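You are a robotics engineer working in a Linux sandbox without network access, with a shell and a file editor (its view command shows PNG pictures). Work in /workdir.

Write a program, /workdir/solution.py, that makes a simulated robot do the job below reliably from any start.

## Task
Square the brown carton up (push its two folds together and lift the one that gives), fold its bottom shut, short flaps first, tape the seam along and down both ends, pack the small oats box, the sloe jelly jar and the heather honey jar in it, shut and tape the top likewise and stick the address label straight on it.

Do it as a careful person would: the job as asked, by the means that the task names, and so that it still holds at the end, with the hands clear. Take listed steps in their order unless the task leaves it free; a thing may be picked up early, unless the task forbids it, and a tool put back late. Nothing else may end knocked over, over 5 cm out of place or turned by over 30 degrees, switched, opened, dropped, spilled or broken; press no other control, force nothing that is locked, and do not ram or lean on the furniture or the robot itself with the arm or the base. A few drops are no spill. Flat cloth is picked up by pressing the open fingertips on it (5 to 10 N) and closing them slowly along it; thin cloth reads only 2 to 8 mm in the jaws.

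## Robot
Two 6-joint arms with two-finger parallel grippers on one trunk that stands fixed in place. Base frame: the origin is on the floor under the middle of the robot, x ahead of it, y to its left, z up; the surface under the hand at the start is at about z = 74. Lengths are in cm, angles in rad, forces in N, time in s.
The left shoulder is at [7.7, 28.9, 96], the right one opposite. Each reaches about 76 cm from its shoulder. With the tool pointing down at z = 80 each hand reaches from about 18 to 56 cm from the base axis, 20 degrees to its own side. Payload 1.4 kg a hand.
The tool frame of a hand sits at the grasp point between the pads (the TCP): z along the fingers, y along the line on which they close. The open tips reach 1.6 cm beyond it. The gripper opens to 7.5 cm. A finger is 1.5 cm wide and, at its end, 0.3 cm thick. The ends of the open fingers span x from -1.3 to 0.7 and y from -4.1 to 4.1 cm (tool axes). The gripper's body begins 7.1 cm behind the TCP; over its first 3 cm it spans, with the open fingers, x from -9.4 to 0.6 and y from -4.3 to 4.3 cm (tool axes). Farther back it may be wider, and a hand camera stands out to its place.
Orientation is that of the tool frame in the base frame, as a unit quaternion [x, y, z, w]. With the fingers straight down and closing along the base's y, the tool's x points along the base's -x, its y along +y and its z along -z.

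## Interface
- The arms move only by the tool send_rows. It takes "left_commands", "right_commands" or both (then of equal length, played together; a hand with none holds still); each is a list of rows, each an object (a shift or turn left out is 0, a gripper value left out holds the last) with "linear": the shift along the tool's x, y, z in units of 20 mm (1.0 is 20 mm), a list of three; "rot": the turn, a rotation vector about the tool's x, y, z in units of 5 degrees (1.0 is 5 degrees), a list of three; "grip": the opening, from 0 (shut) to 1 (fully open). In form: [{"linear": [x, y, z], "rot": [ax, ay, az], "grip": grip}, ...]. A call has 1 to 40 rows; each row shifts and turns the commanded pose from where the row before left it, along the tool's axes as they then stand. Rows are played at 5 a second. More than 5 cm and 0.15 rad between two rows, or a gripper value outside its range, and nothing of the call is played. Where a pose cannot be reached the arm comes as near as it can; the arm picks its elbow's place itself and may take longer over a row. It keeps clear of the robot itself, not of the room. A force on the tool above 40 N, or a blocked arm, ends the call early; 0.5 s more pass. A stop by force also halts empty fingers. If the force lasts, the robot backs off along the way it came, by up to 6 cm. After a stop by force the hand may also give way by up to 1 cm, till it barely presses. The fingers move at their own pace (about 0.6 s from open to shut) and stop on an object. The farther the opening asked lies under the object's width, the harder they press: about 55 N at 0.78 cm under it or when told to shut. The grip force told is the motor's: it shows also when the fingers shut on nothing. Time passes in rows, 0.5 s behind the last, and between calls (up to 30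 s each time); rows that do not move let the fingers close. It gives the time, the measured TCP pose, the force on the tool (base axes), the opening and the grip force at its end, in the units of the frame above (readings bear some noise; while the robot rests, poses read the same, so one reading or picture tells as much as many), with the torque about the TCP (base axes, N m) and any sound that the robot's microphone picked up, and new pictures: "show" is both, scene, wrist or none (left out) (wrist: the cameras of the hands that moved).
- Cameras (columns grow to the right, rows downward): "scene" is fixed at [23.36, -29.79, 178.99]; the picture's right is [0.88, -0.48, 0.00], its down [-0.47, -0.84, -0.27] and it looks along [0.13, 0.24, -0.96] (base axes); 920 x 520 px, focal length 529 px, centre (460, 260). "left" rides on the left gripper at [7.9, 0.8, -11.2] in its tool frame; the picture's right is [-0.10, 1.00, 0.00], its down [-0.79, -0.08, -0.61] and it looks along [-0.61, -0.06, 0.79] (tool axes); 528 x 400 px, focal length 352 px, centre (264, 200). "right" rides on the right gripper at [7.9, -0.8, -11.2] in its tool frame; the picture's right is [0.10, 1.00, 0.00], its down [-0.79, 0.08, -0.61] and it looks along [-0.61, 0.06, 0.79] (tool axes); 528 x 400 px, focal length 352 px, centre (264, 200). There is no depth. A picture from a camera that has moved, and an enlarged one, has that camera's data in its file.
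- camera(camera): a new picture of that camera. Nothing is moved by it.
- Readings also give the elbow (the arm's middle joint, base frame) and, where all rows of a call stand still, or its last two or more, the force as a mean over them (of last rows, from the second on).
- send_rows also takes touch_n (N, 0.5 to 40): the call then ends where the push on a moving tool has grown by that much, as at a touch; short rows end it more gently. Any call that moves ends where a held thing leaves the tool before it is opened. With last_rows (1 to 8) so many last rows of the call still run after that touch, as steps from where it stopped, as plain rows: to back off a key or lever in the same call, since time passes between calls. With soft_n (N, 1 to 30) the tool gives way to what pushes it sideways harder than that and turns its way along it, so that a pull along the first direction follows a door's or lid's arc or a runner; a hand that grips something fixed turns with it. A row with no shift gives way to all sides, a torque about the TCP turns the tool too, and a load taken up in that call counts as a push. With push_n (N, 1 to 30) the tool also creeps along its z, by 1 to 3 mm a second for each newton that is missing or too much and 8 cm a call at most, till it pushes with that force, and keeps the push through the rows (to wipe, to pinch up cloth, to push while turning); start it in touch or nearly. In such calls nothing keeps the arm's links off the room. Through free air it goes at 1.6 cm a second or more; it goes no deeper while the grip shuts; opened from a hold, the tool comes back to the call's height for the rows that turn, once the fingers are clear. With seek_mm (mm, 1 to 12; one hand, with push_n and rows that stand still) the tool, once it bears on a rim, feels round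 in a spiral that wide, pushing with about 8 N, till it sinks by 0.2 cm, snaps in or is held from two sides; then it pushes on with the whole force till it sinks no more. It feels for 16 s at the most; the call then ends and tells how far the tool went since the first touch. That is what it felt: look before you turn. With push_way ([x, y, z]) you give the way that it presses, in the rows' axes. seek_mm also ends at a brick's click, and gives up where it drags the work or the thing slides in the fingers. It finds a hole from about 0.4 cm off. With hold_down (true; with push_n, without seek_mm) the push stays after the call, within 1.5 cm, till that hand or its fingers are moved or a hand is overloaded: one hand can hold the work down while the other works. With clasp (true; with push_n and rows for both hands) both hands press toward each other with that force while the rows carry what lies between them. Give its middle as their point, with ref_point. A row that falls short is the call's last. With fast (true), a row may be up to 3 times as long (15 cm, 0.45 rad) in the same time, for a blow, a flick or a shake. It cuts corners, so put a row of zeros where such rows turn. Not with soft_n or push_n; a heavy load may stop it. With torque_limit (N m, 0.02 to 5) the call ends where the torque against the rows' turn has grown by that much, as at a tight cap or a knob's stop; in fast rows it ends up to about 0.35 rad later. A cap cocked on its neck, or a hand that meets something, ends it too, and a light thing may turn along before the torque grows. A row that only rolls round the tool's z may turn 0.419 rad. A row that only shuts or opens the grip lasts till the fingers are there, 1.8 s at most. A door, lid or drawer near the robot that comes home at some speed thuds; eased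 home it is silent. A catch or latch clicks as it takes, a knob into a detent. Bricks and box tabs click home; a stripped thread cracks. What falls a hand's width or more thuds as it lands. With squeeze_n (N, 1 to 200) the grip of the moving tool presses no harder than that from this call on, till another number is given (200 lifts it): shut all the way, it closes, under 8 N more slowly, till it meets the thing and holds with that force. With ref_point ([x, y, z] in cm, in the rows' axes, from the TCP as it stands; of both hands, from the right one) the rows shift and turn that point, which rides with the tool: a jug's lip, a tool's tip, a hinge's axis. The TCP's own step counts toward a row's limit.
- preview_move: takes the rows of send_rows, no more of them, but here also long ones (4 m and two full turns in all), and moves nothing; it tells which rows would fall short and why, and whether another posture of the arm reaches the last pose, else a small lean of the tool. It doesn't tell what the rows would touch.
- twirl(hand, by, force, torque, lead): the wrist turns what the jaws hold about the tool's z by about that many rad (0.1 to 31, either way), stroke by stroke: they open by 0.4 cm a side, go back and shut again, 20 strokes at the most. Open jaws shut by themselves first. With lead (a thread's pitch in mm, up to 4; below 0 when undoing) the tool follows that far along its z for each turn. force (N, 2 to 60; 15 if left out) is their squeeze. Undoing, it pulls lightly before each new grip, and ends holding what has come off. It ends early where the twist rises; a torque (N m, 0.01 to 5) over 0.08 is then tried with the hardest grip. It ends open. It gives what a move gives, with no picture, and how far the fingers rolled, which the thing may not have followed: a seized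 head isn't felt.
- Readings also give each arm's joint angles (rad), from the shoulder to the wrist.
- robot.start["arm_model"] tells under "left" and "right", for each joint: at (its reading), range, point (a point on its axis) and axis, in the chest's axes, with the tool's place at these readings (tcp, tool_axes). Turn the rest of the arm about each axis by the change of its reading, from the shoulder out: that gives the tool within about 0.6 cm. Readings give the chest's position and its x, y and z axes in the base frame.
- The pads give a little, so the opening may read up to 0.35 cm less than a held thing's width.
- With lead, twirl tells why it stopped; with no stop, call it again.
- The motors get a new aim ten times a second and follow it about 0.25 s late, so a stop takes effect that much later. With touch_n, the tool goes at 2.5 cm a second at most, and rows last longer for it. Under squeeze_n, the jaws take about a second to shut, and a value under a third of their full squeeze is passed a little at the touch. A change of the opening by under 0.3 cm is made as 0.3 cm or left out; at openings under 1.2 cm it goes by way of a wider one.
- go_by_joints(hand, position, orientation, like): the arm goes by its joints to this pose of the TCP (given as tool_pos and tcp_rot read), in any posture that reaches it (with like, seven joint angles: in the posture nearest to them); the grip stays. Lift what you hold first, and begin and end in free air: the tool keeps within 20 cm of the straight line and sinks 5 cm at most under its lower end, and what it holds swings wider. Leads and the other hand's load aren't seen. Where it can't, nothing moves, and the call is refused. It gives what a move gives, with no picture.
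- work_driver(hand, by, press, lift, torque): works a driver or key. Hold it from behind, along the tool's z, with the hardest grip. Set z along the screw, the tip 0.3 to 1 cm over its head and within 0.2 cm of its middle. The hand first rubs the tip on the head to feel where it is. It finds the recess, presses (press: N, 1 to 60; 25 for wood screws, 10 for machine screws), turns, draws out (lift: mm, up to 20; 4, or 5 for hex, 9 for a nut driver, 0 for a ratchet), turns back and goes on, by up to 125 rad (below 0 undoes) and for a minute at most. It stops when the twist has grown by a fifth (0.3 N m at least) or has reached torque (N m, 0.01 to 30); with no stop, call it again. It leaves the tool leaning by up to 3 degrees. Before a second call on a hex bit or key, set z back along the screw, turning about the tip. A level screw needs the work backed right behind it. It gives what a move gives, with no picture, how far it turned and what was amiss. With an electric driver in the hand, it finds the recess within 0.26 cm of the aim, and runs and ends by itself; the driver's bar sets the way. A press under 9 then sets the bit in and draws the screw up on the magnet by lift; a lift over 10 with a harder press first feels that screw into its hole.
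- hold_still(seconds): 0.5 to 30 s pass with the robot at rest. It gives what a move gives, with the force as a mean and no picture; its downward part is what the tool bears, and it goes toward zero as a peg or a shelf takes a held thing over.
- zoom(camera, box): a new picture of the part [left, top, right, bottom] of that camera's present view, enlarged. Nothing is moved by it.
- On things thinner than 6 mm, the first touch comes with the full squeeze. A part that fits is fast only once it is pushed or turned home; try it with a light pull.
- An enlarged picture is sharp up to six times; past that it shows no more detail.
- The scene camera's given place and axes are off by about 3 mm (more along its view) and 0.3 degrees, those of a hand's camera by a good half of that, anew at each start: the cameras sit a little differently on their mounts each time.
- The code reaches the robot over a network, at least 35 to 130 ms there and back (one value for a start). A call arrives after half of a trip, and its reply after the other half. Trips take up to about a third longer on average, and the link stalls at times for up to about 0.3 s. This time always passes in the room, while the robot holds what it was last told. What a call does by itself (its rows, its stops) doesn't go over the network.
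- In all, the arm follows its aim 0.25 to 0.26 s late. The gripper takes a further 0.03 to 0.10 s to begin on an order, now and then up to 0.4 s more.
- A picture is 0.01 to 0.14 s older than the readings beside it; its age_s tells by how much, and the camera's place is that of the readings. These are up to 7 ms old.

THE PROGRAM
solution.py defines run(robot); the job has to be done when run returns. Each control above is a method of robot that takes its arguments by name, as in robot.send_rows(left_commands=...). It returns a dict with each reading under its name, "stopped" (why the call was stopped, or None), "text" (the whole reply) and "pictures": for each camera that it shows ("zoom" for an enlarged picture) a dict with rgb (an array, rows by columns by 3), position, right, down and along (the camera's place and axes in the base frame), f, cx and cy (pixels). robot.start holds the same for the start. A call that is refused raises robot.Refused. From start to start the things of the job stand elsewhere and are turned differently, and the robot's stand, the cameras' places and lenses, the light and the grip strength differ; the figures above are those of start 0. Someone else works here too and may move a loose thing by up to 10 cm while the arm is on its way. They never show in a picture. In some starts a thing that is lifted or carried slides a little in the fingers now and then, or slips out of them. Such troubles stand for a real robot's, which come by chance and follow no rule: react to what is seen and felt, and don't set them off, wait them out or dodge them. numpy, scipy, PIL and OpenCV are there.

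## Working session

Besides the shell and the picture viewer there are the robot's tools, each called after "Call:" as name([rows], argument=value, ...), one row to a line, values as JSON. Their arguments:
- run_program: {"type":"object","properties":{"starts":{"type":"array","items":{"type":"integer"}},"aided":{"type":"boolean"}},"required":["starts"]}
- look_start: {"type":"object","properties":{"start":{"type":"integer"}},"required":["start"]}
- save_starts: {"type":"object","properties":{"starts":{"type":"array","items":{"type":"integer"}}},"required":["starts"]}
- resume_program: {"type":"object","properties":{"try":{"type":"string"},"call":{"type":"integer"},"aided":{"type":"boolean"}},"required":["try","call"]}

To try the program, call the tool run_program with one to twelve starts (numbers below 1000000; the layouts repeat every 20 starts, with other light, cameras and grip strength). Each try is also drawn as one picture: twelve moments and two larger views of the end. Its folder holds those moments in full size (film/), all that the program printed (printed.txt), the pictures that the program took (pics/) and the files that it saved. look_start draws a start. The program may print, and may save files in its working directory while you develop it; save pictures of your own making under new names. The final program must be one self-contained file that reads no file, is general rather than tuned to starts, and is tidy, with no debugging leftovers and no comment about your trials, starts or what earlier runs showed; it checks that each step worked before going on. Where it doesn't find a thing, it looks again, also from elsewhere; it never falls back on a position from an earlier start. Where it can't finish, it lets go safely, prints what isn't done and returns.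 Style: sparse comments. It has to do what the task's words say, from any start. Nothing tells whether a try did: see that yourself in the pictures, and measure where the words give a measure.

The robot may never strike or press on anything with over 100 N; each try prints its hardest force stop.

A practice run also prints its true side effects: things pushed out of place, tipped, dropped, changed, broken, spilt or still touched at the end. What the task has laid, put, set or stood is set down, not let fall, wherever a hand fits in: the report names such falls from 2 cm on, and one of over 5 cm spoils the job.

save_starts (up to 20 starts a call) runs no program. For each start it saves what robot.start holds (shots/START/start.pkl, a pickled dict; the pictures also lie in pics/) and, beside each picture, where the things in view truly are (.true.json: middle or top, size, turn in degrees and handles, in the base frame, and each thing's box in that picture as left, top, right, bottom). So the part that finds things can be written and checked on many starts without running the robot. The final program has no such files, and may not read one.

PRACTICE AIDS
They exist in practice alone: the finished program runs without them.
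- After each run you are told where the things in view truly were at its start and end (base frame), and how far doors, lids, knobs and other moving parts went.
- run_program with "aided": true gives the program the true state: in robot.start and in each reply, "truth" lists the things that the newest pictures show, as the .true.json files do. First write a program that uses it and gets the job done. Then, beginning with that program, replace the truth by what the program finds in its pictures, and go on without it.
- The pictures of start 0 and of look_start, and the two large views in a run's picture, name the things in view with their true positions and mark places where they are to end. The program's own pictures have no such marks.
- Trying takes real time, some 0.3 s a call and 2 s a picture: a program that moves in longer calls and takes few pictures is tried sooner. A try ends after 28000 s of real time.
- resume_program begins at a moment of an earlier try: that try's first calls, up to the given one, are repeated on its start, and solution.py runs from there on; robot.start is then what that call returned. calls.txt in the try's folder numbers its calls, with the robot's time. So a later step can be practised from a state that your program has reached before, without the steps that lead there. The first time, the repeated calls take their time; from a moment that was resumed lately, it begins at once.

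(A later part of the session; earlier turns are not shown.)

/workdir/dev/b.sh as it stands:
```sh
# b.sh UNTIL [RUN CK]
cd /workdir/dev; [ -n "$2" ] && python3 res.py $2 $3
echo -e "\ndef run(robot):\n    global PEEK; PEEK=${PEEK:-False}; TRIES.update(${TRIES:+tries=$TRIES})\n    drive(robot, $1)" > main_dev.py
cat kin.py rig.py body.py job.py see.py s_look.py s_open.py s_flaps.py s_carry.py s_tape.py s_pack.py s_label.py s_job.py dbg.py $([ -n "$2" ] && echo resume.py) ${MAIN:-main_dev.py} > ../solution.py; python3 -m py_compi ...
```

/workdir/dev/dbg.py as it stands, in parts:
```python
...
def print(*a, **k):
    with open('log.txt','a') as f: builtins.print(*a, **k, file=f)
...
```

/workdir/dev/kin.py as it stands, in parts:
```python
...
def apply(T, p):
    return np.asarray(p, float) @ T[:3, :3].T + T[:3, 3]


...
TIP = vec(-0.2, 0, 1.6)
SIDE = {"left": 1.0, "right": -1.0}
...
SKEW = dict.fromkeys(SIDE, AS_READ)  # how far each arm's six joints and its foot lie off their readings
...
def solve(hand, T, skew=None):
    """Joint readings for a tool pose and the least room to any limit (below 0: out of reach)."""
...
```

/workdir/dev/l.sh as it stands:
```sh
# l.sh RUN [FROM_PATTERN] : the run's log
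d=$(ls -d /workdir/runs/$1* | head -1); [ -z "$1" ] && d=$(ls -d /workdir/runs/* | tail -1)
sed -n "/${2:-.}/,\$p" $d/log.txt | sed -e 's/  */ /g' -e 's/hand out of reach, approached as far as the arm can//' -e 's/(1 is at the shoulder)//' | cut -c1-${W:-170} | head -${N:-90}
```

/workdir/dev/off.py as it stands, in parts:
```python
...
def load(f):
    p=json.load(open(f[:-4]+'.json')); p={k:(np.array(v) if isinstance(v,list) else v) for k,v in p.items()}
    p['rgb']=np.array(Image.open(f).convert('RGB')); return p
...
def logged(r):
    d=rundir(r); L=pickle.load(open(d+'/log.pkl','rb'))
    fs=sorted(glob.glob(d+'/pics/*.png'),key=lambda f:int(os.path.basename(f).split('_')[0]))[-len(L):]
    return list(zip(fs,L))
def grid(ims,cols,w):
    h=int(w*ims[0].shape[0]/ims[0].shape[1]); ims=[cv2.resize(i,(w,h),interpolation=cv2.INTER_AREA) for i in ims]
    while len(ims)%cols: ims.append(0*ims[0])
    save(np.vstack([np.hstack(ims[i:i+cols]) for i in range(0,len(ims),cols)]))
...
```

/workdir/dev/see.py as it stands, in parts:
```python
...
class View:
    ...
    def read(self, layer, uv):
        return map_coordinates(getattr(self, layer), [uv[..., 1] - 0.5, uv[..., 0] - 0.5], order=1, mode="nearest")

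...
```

```bash
cd /workdir/dev; N=40 W=170 ./l.sh 119; TRIES=3 ./b.sh 2 117_start52 1
```

```text
-- ck 9 call 357 real 0
== lay_over () t511
 look#3 slr [0.79] d0.09 o[ 38.1 -13.3 86.6] yaw-80 th89 err[-0.2 -0.1] 1 th-1 flaps 90 90 91 91 / 90 90 90 90
 clasp left 3.0 0.4
 clasp right 3.0 1.2
 look#5 sl [0.75] d0.13 o[ 38.1 -13.3 86.6] yaw-80 th89 err[-0.2 -0.1] 0 th-1 flaps 90 90 91 91 / 90 90 90 90
 peek#8 o[ 37.9 -13.5 86.6] yaw-78 u[ 0. -0.] th89 90 90 91 91 l[-11.6 -0.1 0.1] r[11.4 0. 0.5]
 peek#11 o[ 38.8 -13.1 86.6] yaw-76 u[-0. -0.] th89 90 90 91 91 l[-11.7 2.5 -3.3] r[11.3 2.8 -3. ]
 peek#14 o[ 38.8 -13.1 86.6] yaw-76 u[ 0. -0.] th89 nan 90 91 91 l[-11.7 2.5 -5.6] r[11.4 2.8 -5.1]
 look#17 slr [0.35 0.66] d0.09 o[ 38.8 -13.1 86.6] yaw-76 th89 err[-0.2 -0.1] 0 th-1 flaps 90 90 91 91 / 90 90 90 90
== lay_over () t536
 look#20 slr [0.66] d0.09 o[ 38.8 -13.1 86.6] yaw-76 th89 err[-0.2 -0.2] 0 th-1 flaps 90 90 91 91 / 90 90 90 90
 clasp left 3.0 0.4
 clasp right 3.0 1.2
 look#22 sl [0.78] d0.14 o[ 38.8 -13.1 86.6] yaw-76 th89 err[-0.1 -0.1] 0 th0 flaps 90 90 91 91 / 90 90 90 90
 peek#25 o[ 38.6 -13.5 86.6] yaw-75 u[ 0. -0.] th89 90 90 90 91 l[-11.6 0. 0.2] r[11.4 0.1 0.4]
 peek#28 o[ 39.5 -13. 86.6] yaw-76 u[-0. -0.] th89 90 90 90 91 l[-11.7 2. -3.3] r[11.3 2.1 -3. ]
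 peek#31 o[ 39.4 -12.9 86.6] yaw-76 u[ 0. -0.] th89 nan 90 90 91 l[-11.7 2. -5.5] r[11.4 1.8 -5.3]
 look#34 slr [0.38 0.62] d0.12 o[ 39.4 -13. 86.6] yaw-76 th89 err[-0.2 -0.1] 1 th0 flaps 90 90 90 91 / 90 90 90 90
FAILED it did not work
117_start52 call 23
built
```

```bash
cd /workdir/dev; cat > t1.py <<'E'
exec(open('off.py').read())
LG=logged('119')
ims=[]
for i in (8,11,14):
    f,l=LG[i-1]; SKEW.update(l['skew'])
    for h in SIDE: print(i,h,'aim-at',(apply(l['aim'][h],TIP)-apply(l[h],TIP)).round(1),'F',l['last'][h+'_contact_force'],'q',solve(h,l[h])[0].round(2),'dq',(solve(h,l['aim'][h])[0]-solve(h,l[h])[0]).round(2),'w',l['last'][h+'_width'])
for i in (6,9):
    im=load(LG[i-1][0])['rgb']; ims.append(cv2.resize(im[:,116:804],(528,400)))
for i in (8,11): ims.append(load(LG[i-1][0])['rgb'])
grid(ims,2,528)
E
python3 t1.py
```

```text
8 left aim-at [ 0.6 -1.7  2.2] F [-2.8, 8.3, -0.2] q [ 0.49  0.37  2.42 -0.7   0.84  1.  ] dq [ 0.03 -0.   -0.03 -0.07 -0.01  0.02] w 0.0
8 right aim-at [-2.1  1.9 -0.1] F [1.5, -8.1, 1.3] q [-0.43  0.77  2.53 -1.47  0.16  1.28] dq [ 0.04 -0.    0.01  0.08 -0.08 -0.04] w 4.48
11 left aim-at [ 0.9 -1.5  1.6] F [-3.6, 8.6, 0.5] q [ 0.37  0.66  2.15 -0.49  0.59  1.26] dq [ 0.02  0.01 -0.04 -0.08 -0.01  0.03] w 0.0
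11 right aim-at [-1.2  2.7  0.9] F [-1.7, -9.0, 0.2] q [-0.21  0.92  1.35  1.26  0.88  0.96] dq [ 0.05  0.03 -0.02  0.1  -0.06  0.  ] w 4.48
14 left aim-at [ 0.8 -1.4  1.1] F [-5.3, 8.7, 1.3] q [ 0.37  0.74  2.13 -0.54  0.59  1.26] dq [ 0.02  0.   -0.02 -0.06  0.01  0.02] w 0.0
14 right aim-at [-1.3  2.6  0.4] F [1.3, -7.1, 0.7] q [-0.21  0.98  1.34  1.23  0.9   0.96] dq [ 0.05  0.03  0.    0.06 -0.05  0.  ] w 4.48
```

Call:
resume_program(try="117_start52", call=23, aided=true)

```text
start 52: the program ran to its end; ended at 116 s after 49 calls; force stops 0; side effects: none; picture: runs/120_start52/film.png
truly, at the start (base frame, cm): brown carton middle [49.4, -14.4, 74.2], turned -58.0 degrees; small oats box middle [70.7, 4.4, 75.8], turned -80.0 degrees; brown carton inside top [45.6, -16.7, 81.8], turned -58.0 degrees; sloe jelly jar middle [41.1, 7.0, 77.1], turned 58.0 degrees; heather honey jar middle [41.6, 19.0, 77.1], turned 121.0 degrees; address label middle [55.5, 17.2, 81.5], turned -78.0 degrees; brown carton left bottom flap middle [40.4, -15.9, 74.8], turned to 0.0 degrees (shut 90.0, open 0.0); brown carton front bottom flap middle [41.9, -19.0, 74.2], turned to 0.0 degrees (shut 90.0, open 0.0); brown carton left wall middle [47.6, -11.4, 74.8], turned to 2.0 degrees (shut 90.0, open 0.0); brown carton left top flap middle [54.8, -6.9, 74.8], turned to 0.0 degrees (shut 90.0, open 0.0); brown carton front top flap middle [57.0, -9.7, 74.2], turned to 0.0 degrees (shut 90.0, open 0.0); brown carton back bottom flap middle [49.8, -31.8, 75.1], turned to 0.0 degrees (shut 90.0, open 0.0); brown carton back wall middle [57.3, -27.1, 75.1], turned to 178.0 degrees (shut 90.0, open 0.0); brown carton back top flap middle [64.9, -22.4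, 75.1], turned to 0.0 degrees (shut 90.0, open 0.0); label feeder middle [58.0, 17.8, 77.7], turned -78.0 degrees
truly, at the end (base frame, cm): small oats box middle [48.7, 4.7, 75.8], turned -80.0 degrees; brown carton inside top [43.5, -19.8, 81.8], turned -41.0 degrees; sloe jelly jar middle [38.8, 29.2, 77.1], turned 87.0 degrees; heather honey jar middle [41.6, 19.0, 77.1], turned 121.0 degrees; address label middle [55.5, 17.2, 81.5], turned -78.0 degrees; label feeder middle [58.0, 17.8, 77.7], turned -78.0 degrees; brown carton left top flap middle [49.3, -7.7, 74.8], turned to 0.0 degrees (shut 90.0, open 0.0); brown carton front top flap middle [52.2, -9.6, 74.2], turned to 0.0 degrees (shut 90.0, open 0.0); brown carton left wall middle [43.7, -14.1, 74.8], turned to 2.0 degrees (shut 90.0, open 0.0); brown carton back top flap middle [63.5, -19.4, 75.1], turned to 0.0 degrees (shut 90.0, open 0.0); brown carton right top flap middle [65.9, -22.0, 74.4], turned to -0.0 degrees (shut 90.0, open 0.0); brown carton back bottom flap middle [51.9, -32.9, 75.1], turned to 0.0 degrees (shut 90.0, open 0.0); brown carton back wall middle [57.7, -26.2, 75.1], turned to 178.0 degrees (shut 90.0, open 0.0); brown carton right bottom flap middle [54.9, -34.9, 74.4], turned to -0.0 degrees (shut 90.0, open 0.0); brown carton left bottom flap middle [38.2, -20.5, 74.8], turned to 0.0 degrees (shut 90.0, open 0.0); brown carton front bottom flap middle [40.6, -23.1, 74.2], turned to 0.0 degrees (shut 90.0, open 0.0)
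truly, parts that move: brown carton left bottom flap turns from 90 (shut) to 0 (open) degrees: 0 at the start, 0 to 0 on the way, 0 at the end; brown carton front bottom flap turns from 90 (shut) to 0 (open) degrees: 0 at the start, 0 to 0 on the way, 0 at the end; brown carton left wall turns from 90 (shut) to 0 (open) degrees: 2 at the start, 2 to 2 on the way, 2 at the end; brown carton left top flap turns from 90 (shut) to 0 (open) degrees: 0 at the start, 0 to 0 on the way, 0 at the end; brown carton front top flap turns from 90 (shut) to 0 (open) degrees: 0 at the start, 0 to 0 on the way, 0 at the end; brown carton back bottom flap turns from 90 (shut) to 0 (open) degrees: 0 at the start, 0 to 0 on the way, 0 at the end; brown carton back wall turns from 90 (shut) to 0 (open) degrees: 178 at the start, 178 to 178 on the way, 178 at the end; brown carton back top flap turns from 90 (shut) to 0 (open) degrees: 0 at the start, 0 to 0 on the way, 0 at the end
FAILED 1 make room it did not work
```

```bash
cd /workdir/dev; wc -l *.py | tail -40; cat b.sh; N=60 ./l.sh 120
```

```text
     4 main_dev.py
     9 mk.py
    44 mock.py
    15 mont.py
    38 off.py
    99 p1.py
     8 pt2.py
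    27 ptools.py
    17 rel.py
     5 res.py
     2 resume.py
   154 rig.py
    38 s1.py
    19 s2.py
    28 s3.py
    23 s4.py
     7 s5.py
    32 s6.py
   101 s_carry.py
   272 s_flaps.py
   199 s_job.py
    82 s_label.py
   263 s_look.py
    13 s_main.py
   196 s_open.py
   113 s_pack.py
   169 s_tape.py
   243 see.py
    10 t1.py
    25 t2.py
    13 t3.py
    12 t4.py
     6 t5.py
    14 t6.py
    20 t7.py
    25 t8.py
    26 t9.py
    24 tools.py
    16 v1.py
  4032 total
# b.sh UNTIL [RUN CK]
cd /workdir/dev; [ -n "$2" ] && python3 res.py $2 $3
echo -e "\ndef run(robot):\n    global PEEK; PEEK=${PEEK:-False}; TRIES.update(${TRIES:+tries=$TRIES})\n    drive(robot, $1)" > main_dev.py
cat kin.py rig.py body.py job.py see.py s_look.py s_open.py s_flaps.py s_carry.py s_tape.py s_pack.py s_label.py s_job.py dbg.py $([ -n "$2" ] && echo resume.py) ${MAIN:-main_dev.py} > ../solution.py; python3 -m py_compile ../solution.py && echo built
-- ck 1 call 23 real 0
== prepare () t42
 look#3 slr [0.69] d0.09 o[ 53.4 -20.7 74.6] yaw-58 th2 err[-0.3 0.4] 0 th-1 flaps 0 0 0 -0 / -0 0 0 -0
 sites [ 42. -13.] [42. -9.] 33.5 41.0
 place 0.3 [ 45.5 -15. ] -90 False
 move sloe [40.71 7.28 -0. ] [38.5 30. 0. ]
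 take sloe 2.0
 found sloe k0 0.70 true[41.1 7. 77.1] yaw58.0 tilt0 err[-0.6 0.8] -0
 [53.6] gripped | l [40. 8.1 79. ] e[ 0.1 -0.3 0.5] r0.9 F[0 0 3] w5.13
 in hand sloe [-0.36 0.01 0.05] [ 0. 0.5 -0. ] 0.7
 found sloe k0 0.65 true[38.8 29.2 77.1] yaw87.0 tilt0 err[-0.6 0.8] -0
 fetch [58.52 4.58 1.7 ] 0.49989991212487295 0.5 [[0.5, 0.48, 0.72], [0.87, -0.28, -0.41], [-0.0, 0.83, -0.56]]
 ! stop 74.7 stopped in row 15 (left hand): the arm was blocked (hand on something outside); the commanded pose is now the []
 AMISS stopped in row 15 (left hand): the arm was blocked (hand on something outside); the commanded pose i
== prepare () t84
 look#11 slr [0.74] d0.07 o[ 53.4 -20.7 74.6] yaw-58 th2 err[-0.4 0.4] 0 th1 flaps 0 0 0 -0 / -0 0 -0 0
 sites [ 42. -13.] [42. -9.] 33.5 41.0
 place 0.3 [ 45.5 -15. ] -90 False
 fetch [58.52 4.58 1.7 ] 0.49989991212487295 0.5 [[0.5, 0.48, 0.72], [0.87, -0.28, -0.41], [-0.0, 0.83, -0.56]]
 [92.7] pressed | l [72.6 5.5 78.1] e[ 3. -1.3 7.3] r10.1 F[-7 3 8] w0.00
 ! stop 96.0 stopped in row 11 (left hand): the arm was blocked (hand on something outside); the commanded pose is now the []
 AMISS stopped in row 11 (left hand): the arm was blocked (hand on something outside); the commanded pose i
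== prepare () t101
 look#14 slr [0.77] d0.07 o[ 53.4 -20.7 74.6] yaw-58 th2 err[-0.4 0.4] 0 th1 flaps 0 0 0 -0 / -0 0 -0 0
 sites [ 42. -13.] [42. -9.] 33.5 41.0
 place 0.3 [ 45.5 -15. ] -90 False
 fetch [58.52 4.58 1.7 ] 0.49989991212487295 0.5 [[0.5, 0.48, 0.72], [0.87, -0.28, -0.41], [-0.0, 0.83, -0.56]]
 [109.9] pressed | l [71.3 5.9 75.6] e[ 1.7 -0.9 4.7] r5.3 F[1 0 6] w0.00
 [112.7] slid | l [59.6 5.9 75.3] e[ 2.8 -0.9 4. ] r7.6 F[4 0 7] w0.00
 found oats k0 0.54 true[48.7 4.7 75.8] yaw-80.0 tilt0 err[-0.3 0.2] 0
FAILED it did not work
```

```bash
cd /workdir/dev; cat s_tape.py
```

```text
# ---------------------------------------------------------------- taping

def gun_at(p, way, slope):
    """The gun with its roller at p; its handle leans by `slope` the way that it goes."""
    u, v = -Z * math.cos(rad(slope)) - way * math.sin(rad(slope)), Z * math.sin(rad(slope)) - way * math.cos(rad(slope))
    return tip(p, np.column_stack([u, v, np.cross(u, v)]), ROLLER)


class Taper(Carrier):
    cradle = None

    def wielding(self, gun, force=0 * Z):
        hold = self.held["right"][1]
        roller = apply(inv(hold), ROLLER)
        return self.bearing("right", ease("right", gun @ hold, roller), (force, roller))

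    def take_gun(self):
        """Where the wrist can't turn as far as the handle lies, the jaws turn the gun the rest of the way."""
        about = lambda k: pose(GRIP[:3, 3], turn(Z, rad(k)) @ GRIP[:3, :3])
        self.take("right", "gun", [(abs(k) / 12, about(k)) for k in range(0, 29, 4)], GRIP)
        found = self.taken @ inv(GRIP)
        if self.cradle is None or gap(found, self.cradle)[0] > 2.5:
            self.cradle = found

    def put_gun(self):
        self.put("right", (*self.cradle[:2, 3], azimuth(self.cradle[:3, 0])))

    def roll(self, *steps):
        """Takes the roller through (along, up, slope, force along, force up) steps."""
        c = self.carton
        self.go("right", [self.wielding(gun_at(c.o + a * c.a + u * c.u + self.aside * c.b, -c.a, slope), fa * c.a + fu * c.u) for a, u, slope, fa, fu in steps], speed=4)
        roller = apply(inv(c.T) @ self.at("right") @ inv(self.held["right"][1]), ROLLER)
        self.aside = np.clip(self.aside - 0.6 * roller[1], -1.5, 1.5)
        self.report_gun(roller)  #D
        return roller

    def stroke(self):
        """Tapes up the right end and along the seam, while the left hand holds the carton till the tape does.
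        Pressed against the end, the roller runs over the corner by itself; the left hand leans against it, or the carton would tip."""
        c, top, end = self.carton, HINGE["front"] + BOARD + WHEEL, LONG + BOARD + WHEEL
        low, self.aside = top - WHEEL - 5.8, 0.0
        self.travel(right=ease("right", gun_at(c.o + (end + 6) * c.a + low * c.u, -c.a, -8) @ self.held["right"][1]))
        self.check_hold("right")
        self.carton = self.glance(loose=1.0, bend=0.02) or c
        self.roll((end + 2, low, -8, 0, 0))
        self.go("left", pushing("left", self.pressing, 3.5 * c.a - HOLD * Z), speed=6)
        wall = self.roll((end, low, -8, -5, 0), (end, top - 2.4, -8, -5, 0.5))[0]
        for up in np.arange(top - 1.6, top + 3, 0.7):
            along, _, height = self.roll((end, up, -6, -4.2, 0.5))
            if along < wall - 1.0 and height > top - 1.5:
                break
        top = np.clip(height, top - 1.2, top + 0.4)
        self.roll((min(along, 10), top, -3, -1, -5), (4, top, 5, -1, -6))
        self.lift_off("left")
        self.park("left")
        self.roll((-8, top, 5, -0.3, -6))
        self.roll((-8, top + 4, 3, 0, 0), (-8, top + 12, 0, 0, 0))

    def taped(self):
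        """Whether tape lies down the right end and along the top."""
        c, top = self.carton, HINGE["front"] + BOARD
        views, found = self.views_of(c.o + 5 * c.a, 36), []
        for normal, places in ((c.a, [(LONG + BOARD, top - d) for d in (1, 2, 3)]), (c.u, [(a, top) for a in range(-5, 10, 2)])):
            for a, u in places:
                points = c.o + a * c.a + u * c.u + np.outer((-1.2, 1.2, -5, 5), c.b)
                steps = []
                for view in views:
                    uv, facing = project(view.pic, points), unit(view.eye - points[0]) @ normal
                    if facing > 0.18 and view.clear(uv, (points - view.eye) @ view.pic["along"]).all():
                        warm, gloss = (view.read(layer, uv) @ (0.5, 0.5, -0.5, -0.5) for layer in ("warm", "light"))
                        steps.append(abs(warm) + max(0, gloss))
                found.append(max(steps, default=np.nan))
        print('   tape', np.round(found, 1))  #D
        return np.sum(np.less(found[:3], 0.13)) < 2 and np.sum(np.less(found[3:], 0.13)) < 2


# ---------------------------------------------------------------- turning the carton

def spinning_hands(carton, spot, by, blocks):
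    """Two fingertips that turn the carton from opposite walls as they take it to the spot."""
    states = [carton.but(pose(carton.o + s * (vec(*spot[:2], carton.o[2]) - carton.o), turn(Z, s * by) @ carton.T[:3, :3])) for s in np.linspace(0, 1, 7)]
    plans = []
    for walls in itertools.permutations(HINGE, 2):
        if ACROSS[walls[0]] != walls[1]:
            continue
        rooms, ways = [], {}
        for hand, name in zip(SIDE, walls):
            variants = []
            for roll, tilt, lean in itertools.product((1, -1), (0.2, 0.45, 0.7), (0, 0.45, -0.45)):
                way = []
                for c in states:
                    middle, _, inward, half = c.wall(name)
                    along = np.cross(inward, Z)
                    p = middle + math.copysign(half - 2, by) * along + 2.8 * Z - BOARD * inward
                    way.append((touching(p, axes(tilt * inward + lean * along - Z, x=roll * along), inward), inward))
                cramped = max(0, 1.2 - margin(hand, way[0][0], worked=carton.blocks()))
                variants.append((tilt + abs(lean) + cramped, [T for T, _ in way[::2]], way))
            room, (cost, _, ways[hand]) = pick(hand, variants, blocks)
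            rooms.append(room - cost)
        rooms += [between(balls("left", A), balls("right", B)) - 1.5 for (A, _), (B, _) in zip(*ways.values())]
        plans.append((min(rooms), ways, states[-1]))
    return max(plans, key=lambda plan: plan[0])


def tumbled(carton, spot, s):
    """The carton part of the way through a quarter turn that takes its top away from the robot and its middle to the spot."""
    local = apply(inv(carton.T), carton.cloud()[:, :3])
    middle = (local.min(0) + local.max(0)) / 2
    yaw = turn(Z, s * wrap(FACING - azimuth(carton.a)))
    at = (1 - s) * apply(carton.T, middle) + s * vec(*spot, 0)
    c = carton.but(tip(at, yaw @ turn(carton.a, -s * math.pi / 2) @ carton.T[:3, :3], middle))
    return c.but(pose((TABLE + BOARD / 2 - c.cloud()[:, 2].min()) * Z) @ c.T)


CLASP = {"left": 0.0, "right": 4.5}


def clasping_hands(carton, spot, blocks):
    """Fingertips on the end walls: the right hand's open pair turns the carton, and the left's shut pair is its pivot."""
    parts = np.linspace(0, 1, 7)
    states, pivot, ways = [tumbled(carton, spot, s) for s in parts], 0.0 if carton.u[2] > 0.5 else 1.3, {}
    for hand, sweep, rolls in (("left", 30, range(0, 360, 45)), ("right", 90, (90, -90))):
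        variants = []
        for slope, middle, roll in itertools.product((25, 33, 40, 47), range(-30, 41, 10), rolls):
            way = []
            for c, s in zip(states, parts):
                inward = SIDE[hand] * c.a
                down = turn(c.a, rad(middle - sweep * (s - 0.5))) @ -Z
                R = axes(math.cos(rad(slope)) * inward + math.sin(rad(slope)) * down, x=np.cross(inward, down)) @ turn(Z, rad(roll))
                way.append(touching(c.o + pivot * c.u - (LONG + BOARD) * inward, R, inward))
            cramped = max(0, 1.6 - min(margin(hand, way[k], opening=CLASP[hand], worked=states[k].blocks()) for k in (0, 6)))
            variants.append((slope / 60 + abs(middle) / 100 + cramped, way[::2], way))
        room, (cost, _, ways[hand]) = pick(hand, variants, blocks, 3.0, opening=CLASP[hand])
        print('   clasp', hand, round(room, 1), round(cost, 1))  #D
    return ways, states


class Turner(Taper):
    def tumble(self, spot):
        ways, states = clasping_hands(self.carton, spot, self.around())
        off = lambda h, k, up=0: ease(h, pose(up * Z - 2.5 * SIDE[h] * states[k].a) @ ways[h][k])
        hold = lambda h, k, up, lift: pushing(h, ease(h, backed(ways[h][k], 0, up)), 10 * SIDE[h] * states[k].a + lift * Z)
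        self.approach(**{h: off(h, 0, 2) for h in SIDE}, grips=CLASP)
        self.move(**{h: [off(h, 0), ways[h][0], hold(h, 0, 0, 0)] for h in SIDE}, speed=7)
        if PEEK: self.peek()  #D
        self.maybe = [states[-1], self.carton]
        self.move(**{h: [hold(h, k, 1.3, 0.7) for k in range(7)] for h in SIDE}, speed=8, spin=0.4)
        if PEEK: self.peek()  #D
        self.move(**{h: hold(h, 6, -0.6, -1) for h in SIDE}, speed=5)
        if PEEK: self.peek()  #D
        self.move(**{h: [backed(ways[h][6], 0, -0.3), off(h, 6), off(h, 6, 3)] for h in SIDE}, speed=7)
        self.carton = states[-1]
        self.park()

    def spin(self, spot, by):
        """Turns the carton by this angle, or by the part of it that the hands have room for."""
        plans = []
        for part in (1, 0.75, 0.55, 0.35):
            plans.append(spinning_hands(self.carton, spot, part * by, self.around()))
            if plans[-1][0] > 0.3:
                break
        room, ways, after = max(plans, key=lambda plan: plan[0])
        print('   spin', round(deg(by)), part, round(room, 1))  #D
        self.approach(**{h: ease(h, pose(4 * Z - 2 * way[0][1]) @ way[0][0]) for h, way in ways.items()}, grips=SHUT)
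        self.move(**{h: [pose(-2 * way[0][1]) @ way[0][0]] + [pushing(h, T, 0.8 * inward) for T, inward in way] for h, way in ways.items()}, speed=8)
        self.move(**{h: [ease(h, pose(up * Z - 2.5 * way[-1][1]) @ way[-1][0]) for up in (0, 5)] for h, way in ways.items()}, speed=10)
        self.look(after, loose=3.0, bend=0.02)
```

View /workdir/pics/z.jpg

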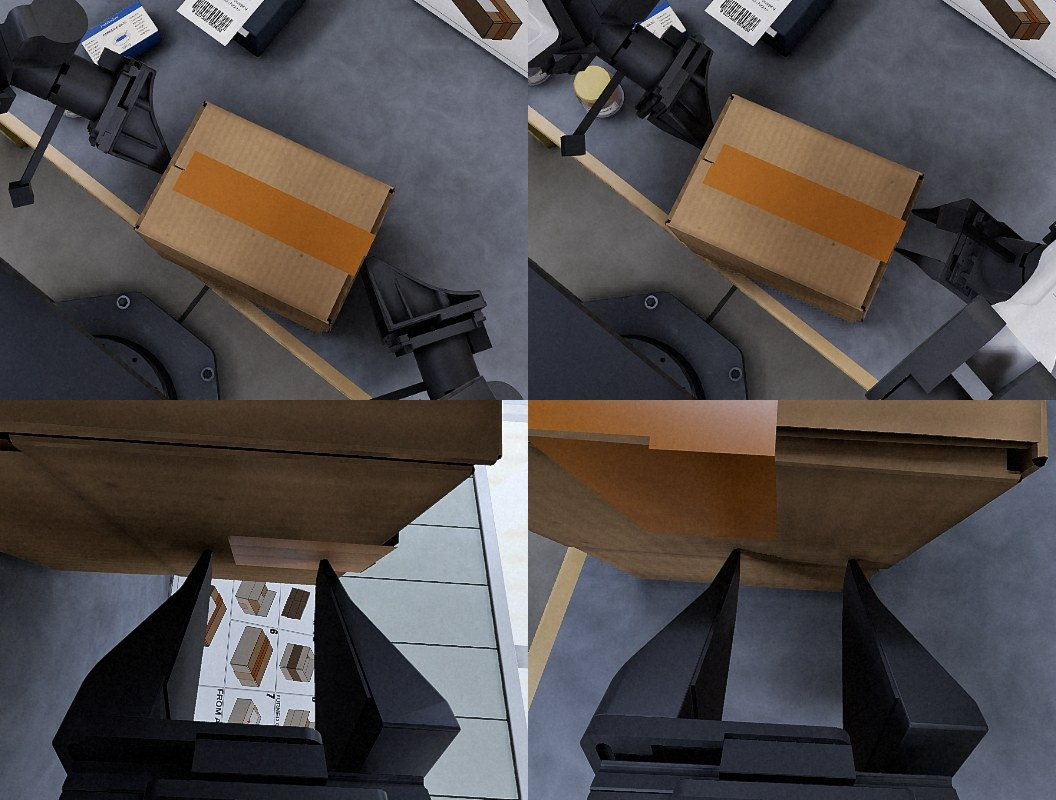

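```bash
cd /workdir/dev; cat body.py job.py
```

```text
STIFF = vec(80, 80, 80, 10, 10, 10)
YIELD = 8.2  # an arm that lies much farther off its aim counts as blocked


def tip(p, R, at=TIP):
    """Tool pose that has its point `at` on p."""
    return pose(np.asarray(p, float) - R @ at, R)


def pushing(hand, T, *loads):
    """The aim that brings the soft arm to T while it exerts these (force, tool point) loads."""
    q = solve(hand, T)[0]
    here, near = chain(hand, q)[0], [chain(hand, q + 1e-4 * d)[0] for d in np.eye(6)]
    torque = np.zeros(6)
    for load in loads:
        force, at = load if isinstance(load, tuple) else (load, TIP)
        torque += [(apply(N, at) - apply(here, at)) @ force / 1e-2 for N in near]
    bent = lambda share: chain(hand, np.clip(q + share * torque / STIFF, LOW + 0.02, HIGH - 0.02))[0]
    return bent(YIELD / max(YIELD, gap(here, bent(1))[0]))


# ---------------------------------------------------------------- room to move

FINGER = vec((-0.3, 0.15, 1.2, 0.4), (-0.3, 0.3, 0.0, 0.6), (-1.8, 0.3, -0.4, 0.6), (-0.2, 0.6, -1.8, 0.8), (-2.2, 0.6, -2.2, 0.8),
             (-4.2, 0.7, -2.4, 0.8), (-0.6, 1.2, -4.0, 1.2), (-3.4, 1.2, -4.4, 1.2), (-6.2, 1.2, -4.2, 1.2),
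             (-0.9, 1.6, -6.0, 1.6), (-4.4, 1.6, -6.0, 1.6), (-7.9, 1.6, -6.0, 1.6))
PALM = vec(*[(x, y, -7.9, 1.3) for x in (-8.4, -4.4, -0.4) for y in (-3.3, 0, 3.3)],
           *[(-4.4, 0, z, 3.0) for z in (-10.5, -13.5, -16.7)], (1.5, 0, -12.5, 1.5), (5, 0, -13, 1.5), (8.6, 0, -12.1, 2.2))
TIPS, LINKS = 10, 15


def balls(hand, T, opening=0.0, load=(), joints=None):
    """Rows of centre and radius: the fingertips first, then the hand, what it holds, and the arm."""
    one = FINGER + vec(0, opening / 2, 0, 0)
    local = np.vstack([np.stack([one, one * vec(1, -1, 1, 1)], 1).reshape(-1, 4), PALM, np.reshape(load, (-1, 4))])
    shoulder, elbow, wrist, motor = joints or chain(hand, solve(hand, T)[0])[1]
    arm = np.vstack([motor, (wrist + apply(T, (-OFFSET, 0, -HAND))) / 2, np.linspace(wrist, elbow, 6), np.linspace(elbow, shoulder, 7)])
    return np.column_stack([np.vstack([apply(T, local[:, :3]), arm]), np.r_[local[:, 3], [3.6] * 8, [4.1] * 6, 5.5]])


def block(T, size, rounding=0.0):
    return inv(T), np.asarray(size, float) / 2 - rounding, rounding


def clearance(cloud, blocks):
    least = 99.0
    for back, half, rounding in blocks:
        d = np.abs(apply(back, cloud[:, :3])) - half
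        least = min(least, (np.linalg.norm(np.maximum(d, 0), axis=1) + np.minimum(d.max(1), 0) - cloud[:, 3]).min() - rounding)
    return least


def apart(one, other):
    return (np.linalg.norm(one[:, None, :3] - other[:, :3], axis=2) - one[:, None, 3] - other[:, 3]).min()


def between(one, other):
    """Room between the two arms, whose links the robot keeps farther apart than its hands."""
    return apart(*(cloud + np.outer(cloud[:, 3] > 3.5, (0, 0, 0, 0.9)) for cloud in (one, other))) - 1.0


BODY = pose((-4, 0, 55.4)), vec(40, 80, 60)
STAND, MAST = block(pose((-4, 0, 56.5)), (44.4, 87.2, 60)), block(pose((-3, 0, 120)), (22, 26, 80))


def margin(hand, T, blocks=(), opening=0.0, load=(), worked=(), other=None):
    """Least room in cm to the joints' ends, the robot, the table and the blocks; the fingertips may touch `worked`."""
    q, room = solve(hand, T)
    if room < -0.02:
        return 30 * room
    joints = chain(hand, q)[1]
    cloud = balls(hand, T, opening, load, joints)
    return min(30 * room, clearance(cloud[:-7], [STAND, MAST, *blocks]), apart(cloud[:-12], cloud[-7:]),
               1.0 + (cloud[TIPS:, 2] - cloud[TIPS:, 3]).min() - TABLE, 1.0 + clearance(cloud[TIPS:], worked),
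               99 if other is None else between(cloud, other))


# ---------------------------------------------------------------- the carton

LONG, SHORT, BOARD, FLAP = 11.0, 7.5, 0.35, 7.5
HINGE = {"front": 5.08, "back": 5.08, "left": 4.62, "right": 4.62}


class Carton:
    """Its frame has x along the front wall, y from there inward and z toward the end that is worked on."""

    def __init__(self, T, angle=math.pi / 2, flaps=None, lower=None):
        self.T, self.angle = T, angle
        self.flaps = dict(flaps or dict.fromkeys(HINGE, 0.0))
        self.lower = dict(lower or dict.fromkeys(HINGE, 0.0))
        self.a, self.b, self.u, self.o = T[:3].T

    def but(self, T=None, angle=None, **flaps):
        return Carton(self.T if T is None else T, self.angle if angle is None else angle, {**self.flaps, **flaps}, self.lower)

    def wall(self, name):
        """Middle of the wall's inner face, the way along it, its inward normal and half its length."""
        s = self.a * math.cos(self.angle) + self.b * math.sin(self.angle)
        m = np.cross(s, self.u)
        return {"front": (self.o - SHORT * s, self.a, self.b, LONG), "back": (self.o + SHORT * s, self.a, -self.b, LONG),
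                "left": (self.o - LONG * self.a, s, m, SHORT), "right": (self.o + LONG * self.a, s, -m, SHORT)}[name]

    def panels(self):
        """Frame (x along, y toward the free edge, z outward) and size of each wall and flap."""
        found = {}
        for name, h in HINGE.items():
            middle, along, inward, half = self.wall(name)
            parts = {name: (middle, self.u, -inward, 2 * h)}
            for key, up, f in ((name + " flap", self.u, self.flaps[name]), (name + " lower", -self.u, self.lower[name])):
                way = up * math.cos(f) + inward * math.sin(f)
                parts[key] = middle + h * up + FLAP / 2 * way, way, up * math.sin(f) - inward * math.cos(f), FLAP
            for key, (p, way, out, width) in parts.items():
                found[key] = pose(p + BOARD / 2 * out, np.column_stack([along, way, out])), vec(2 * half, width, BOARD)
        return found

    def blocks(self, *skip):
        return [block(*panel) for name, panel in self.panels().items() if name not in skip]

    def cloud(self):
        grid = vec(*[(x, y, 0) for x in np.linspace(-0.5, 0.5, 6) for y in (-0.5, 0, 0.5)])
        points = np.vstack([apply(T, grid * size) for T, size in self.panels().values()])
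        return np.column_stack([points, np.full(len(points), 0.2)])


def level(way):
    way = unit(np.asarray(way) * [1, 1, 0])
    return way, np.cross(Z, way)


def heading(angle):
    return vec(math.cos(angle), math.sin(angle), 0)


def azimuth(way):
    return math.atan2(way[1], way[0])


def lying(front, yaw, angle):
    """The carton on its front wall, whose middle is over this spot, with its bottom toward the robot."""
    a, n = level(heading(yaw))
    o = vec(front[0], front[1], TABLE + BOARD) + SHORT * (a * math.cos(angle) + Z * math.sin(angle))
    return Carton(pose(o, np.column_stack([a, Z, -n])), angle)


def standing(spot, yaw, height, angle=math.pi / 2):
    return Carton(pose((spot[0], spot[1], TABLE + height), turn(Z, yaw)), angle)


# ---------------------------------------------------------------- getting about

OTHER = {"left": "right", "right": "left"}


def joint_path(hand, way, step=3.0):
    qs = [np.clip(solve(hand, T)[0], LOW, HIGH) for T in way]
    path = [chain(hand, qs[0])[0]]
    for a, b in zip(qs, qs[1:]):
        n = max(1, math.ceil(np.abs(b - a) @ (30, 30, 22, 14, 10, 7) / step))
        path += [chain(hand, a + (b - a) * (i + 1) / n)[0] for i in range(n)]
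    return path


def backed(T, by, up=0.0):
    return pose(T[:3, 3] - by * T[:3, 2] + up * Z, T[:3, :3])


def pick(hand, variants, blocks, enough=2.0, **how):
    """Of (cost, poses, ...) variants, the one with the best of room and cost, after its room."""
    best = -99.0, -99.0, variants[0]
    for variant in sorted(variants, key=lambda v: v[0]):
        room = enough
        for T in variant[1]:
            if room - variant[0] <= best[0]:
                break
            room = min(room, margin(hand, T, blocks, **how))
        if room - variant[0] > best[0]:
            best = room - variant[0], room, variant
    return best[1:]


class Mover(Rig):
    """Finds ways for the hands round what stands on the table."""

    def __init__(self, robot):
        super().__init__(robot)
        self.things, self.carton, self.held = {}, None, dict.fromkeys(SIDE)
        self.load, self.weight = {h: () for h in SIDE}, {h: () for h in SIDE}

    def around(self, *skip):
        return [b for name, parts in self.things.items() if name not in skip for b in parts]

    def cloud(self, hand, T=None):
        return balls(hand, self.at(hand) if T is None else T, self.width(hand), self.load[hand])

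    def bearing(self, hand, T, *loads):
        return pushing(hand, T, *self.weight[hand], *loads) if self.weight[hand] or loads else T

    def route(self, hand, goal, opening, other):
        start, blocks = self.at(hand), self.around() + (self.carton.blocks() if self.carton else [])
        room = lambda T: margin(hand, T, blocks, opening, self.load[hand], other=other)
        ends = room(start), room(goal)

        def lack(way, worst):
            most = -9.0
            for T in joint_path(hand, [start] + way)[1:-1]:
                far = [gap(T, E)[0] + 6 * gap(T, E)[1] for E in (start, goal)]
                most = max(most, min(2.0, *(e - 0.3 + 0.25 * d for e, d in zip(ends, far))) - room(T))
                if most >= worst:
                    break
            return most

        def ways():
            yield [goal]
            off = lambda T, back, up: ease(hand, backed(T, back, up), spare=0.1)
            steps = (3, 3), (0, 6), (7, 0), (6, 8), (0, 14), (8, 18)
            for one, two in sorted(((p, q) for p in steps for q in steps), key=lambda pq: sum(pq[0] + pq[1])):
                yield [off(start, *one), off(goal, *two), goal]
            luck = np.random.default_rng(0)
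            for _ in range(120):
                q = (solve(hand, start)[0] + solve(hand, goal)[0]) / 2 + luck.normal(0, 0.4, 6) - vec(0.1, 0.3, 0, 0, 0, 0)
                one, two = (steps[i] for i in luck.integers(0, 4, 2))
                yield [off(start, *one), chain(hand, np.clip(q, LOW + 0.15, HIGH - 0.15))[0], off(goal, *two), goal]
        best = 99.0, None
        for way in ways():
            short = lack(way, best[0])
            if short < best[0]:
                best = short, way
            if short <= 0:
                break
        return best

    def travel(self, left=None, right=None, grips=None, speed=24.0, tries=2, **options):
        """Takes one hand or both through free air."""
        goals = {h: T for h, T in (("left", left), ("right", right)) if T is not None}
        grips = grips or {}
        wide = {h: max(self.width(h), grips.get(h) or 0) for h in goals}
        plans = []
        for order in [list(goals), list(goals)[::-1]][:len(goals)]:
            at, plan = {h: self.at(h) for h in SIDE}, {}
            for h in order:
                plan[h] = self.route(h, goals[h], wide[h], self.cloud(OTHER[h], at[OTHER[h]]))
                at[h] = goals[h]
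            plans.append((max(short for short, _ in plan.values()), {h: way for h, (_, way) in plan.items()}))
            if plans[-1][0] <= 0:
                break
        short, ways = min(plans, key=lambda p: p[0])
        if short > 0: print('   ! tight way', round(short,1), *[(h,min((why(h,T,self.around()+(self.carton.blocks() if self.carton else []),wide[h],self.load[h],other=self.cloud(OTHER[h])) for T in joint_path(h,[self.at(h)]+w)),key=lambda t:float(t.split(':')[1]))) for h,w in ways.items()])  #D
        paths = {h: self.by_joints(h, [self.at(h)] + way, speed) for h, way in ways.items()}
        together = len(paths) == 2 and all(
            between(*(self.cloud(h, p[min(i, len(p) - 1)]) for h, p in paths.items())) > 1.5 for i in range(max(map(len, paths.values()))))
        for part in [paths] if together else [{h: p} for h, p in paths.items()]:
            if not self.play({h: [self.bearing(h, T) for T in p] for h, p in part.items()}, grips, **options):
                if tries == 1:
                    raise Amiss("a way was out of reach")
                return self.travel(left, right, grips, speed, tries - 1, **options)

    def rise(self, by=6.0, hands=SIDE):
        self.move(**{h: self.bearing(h, ease(h, backed(self.at(h), 0, by))) for h in hands}, speed=10)
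```

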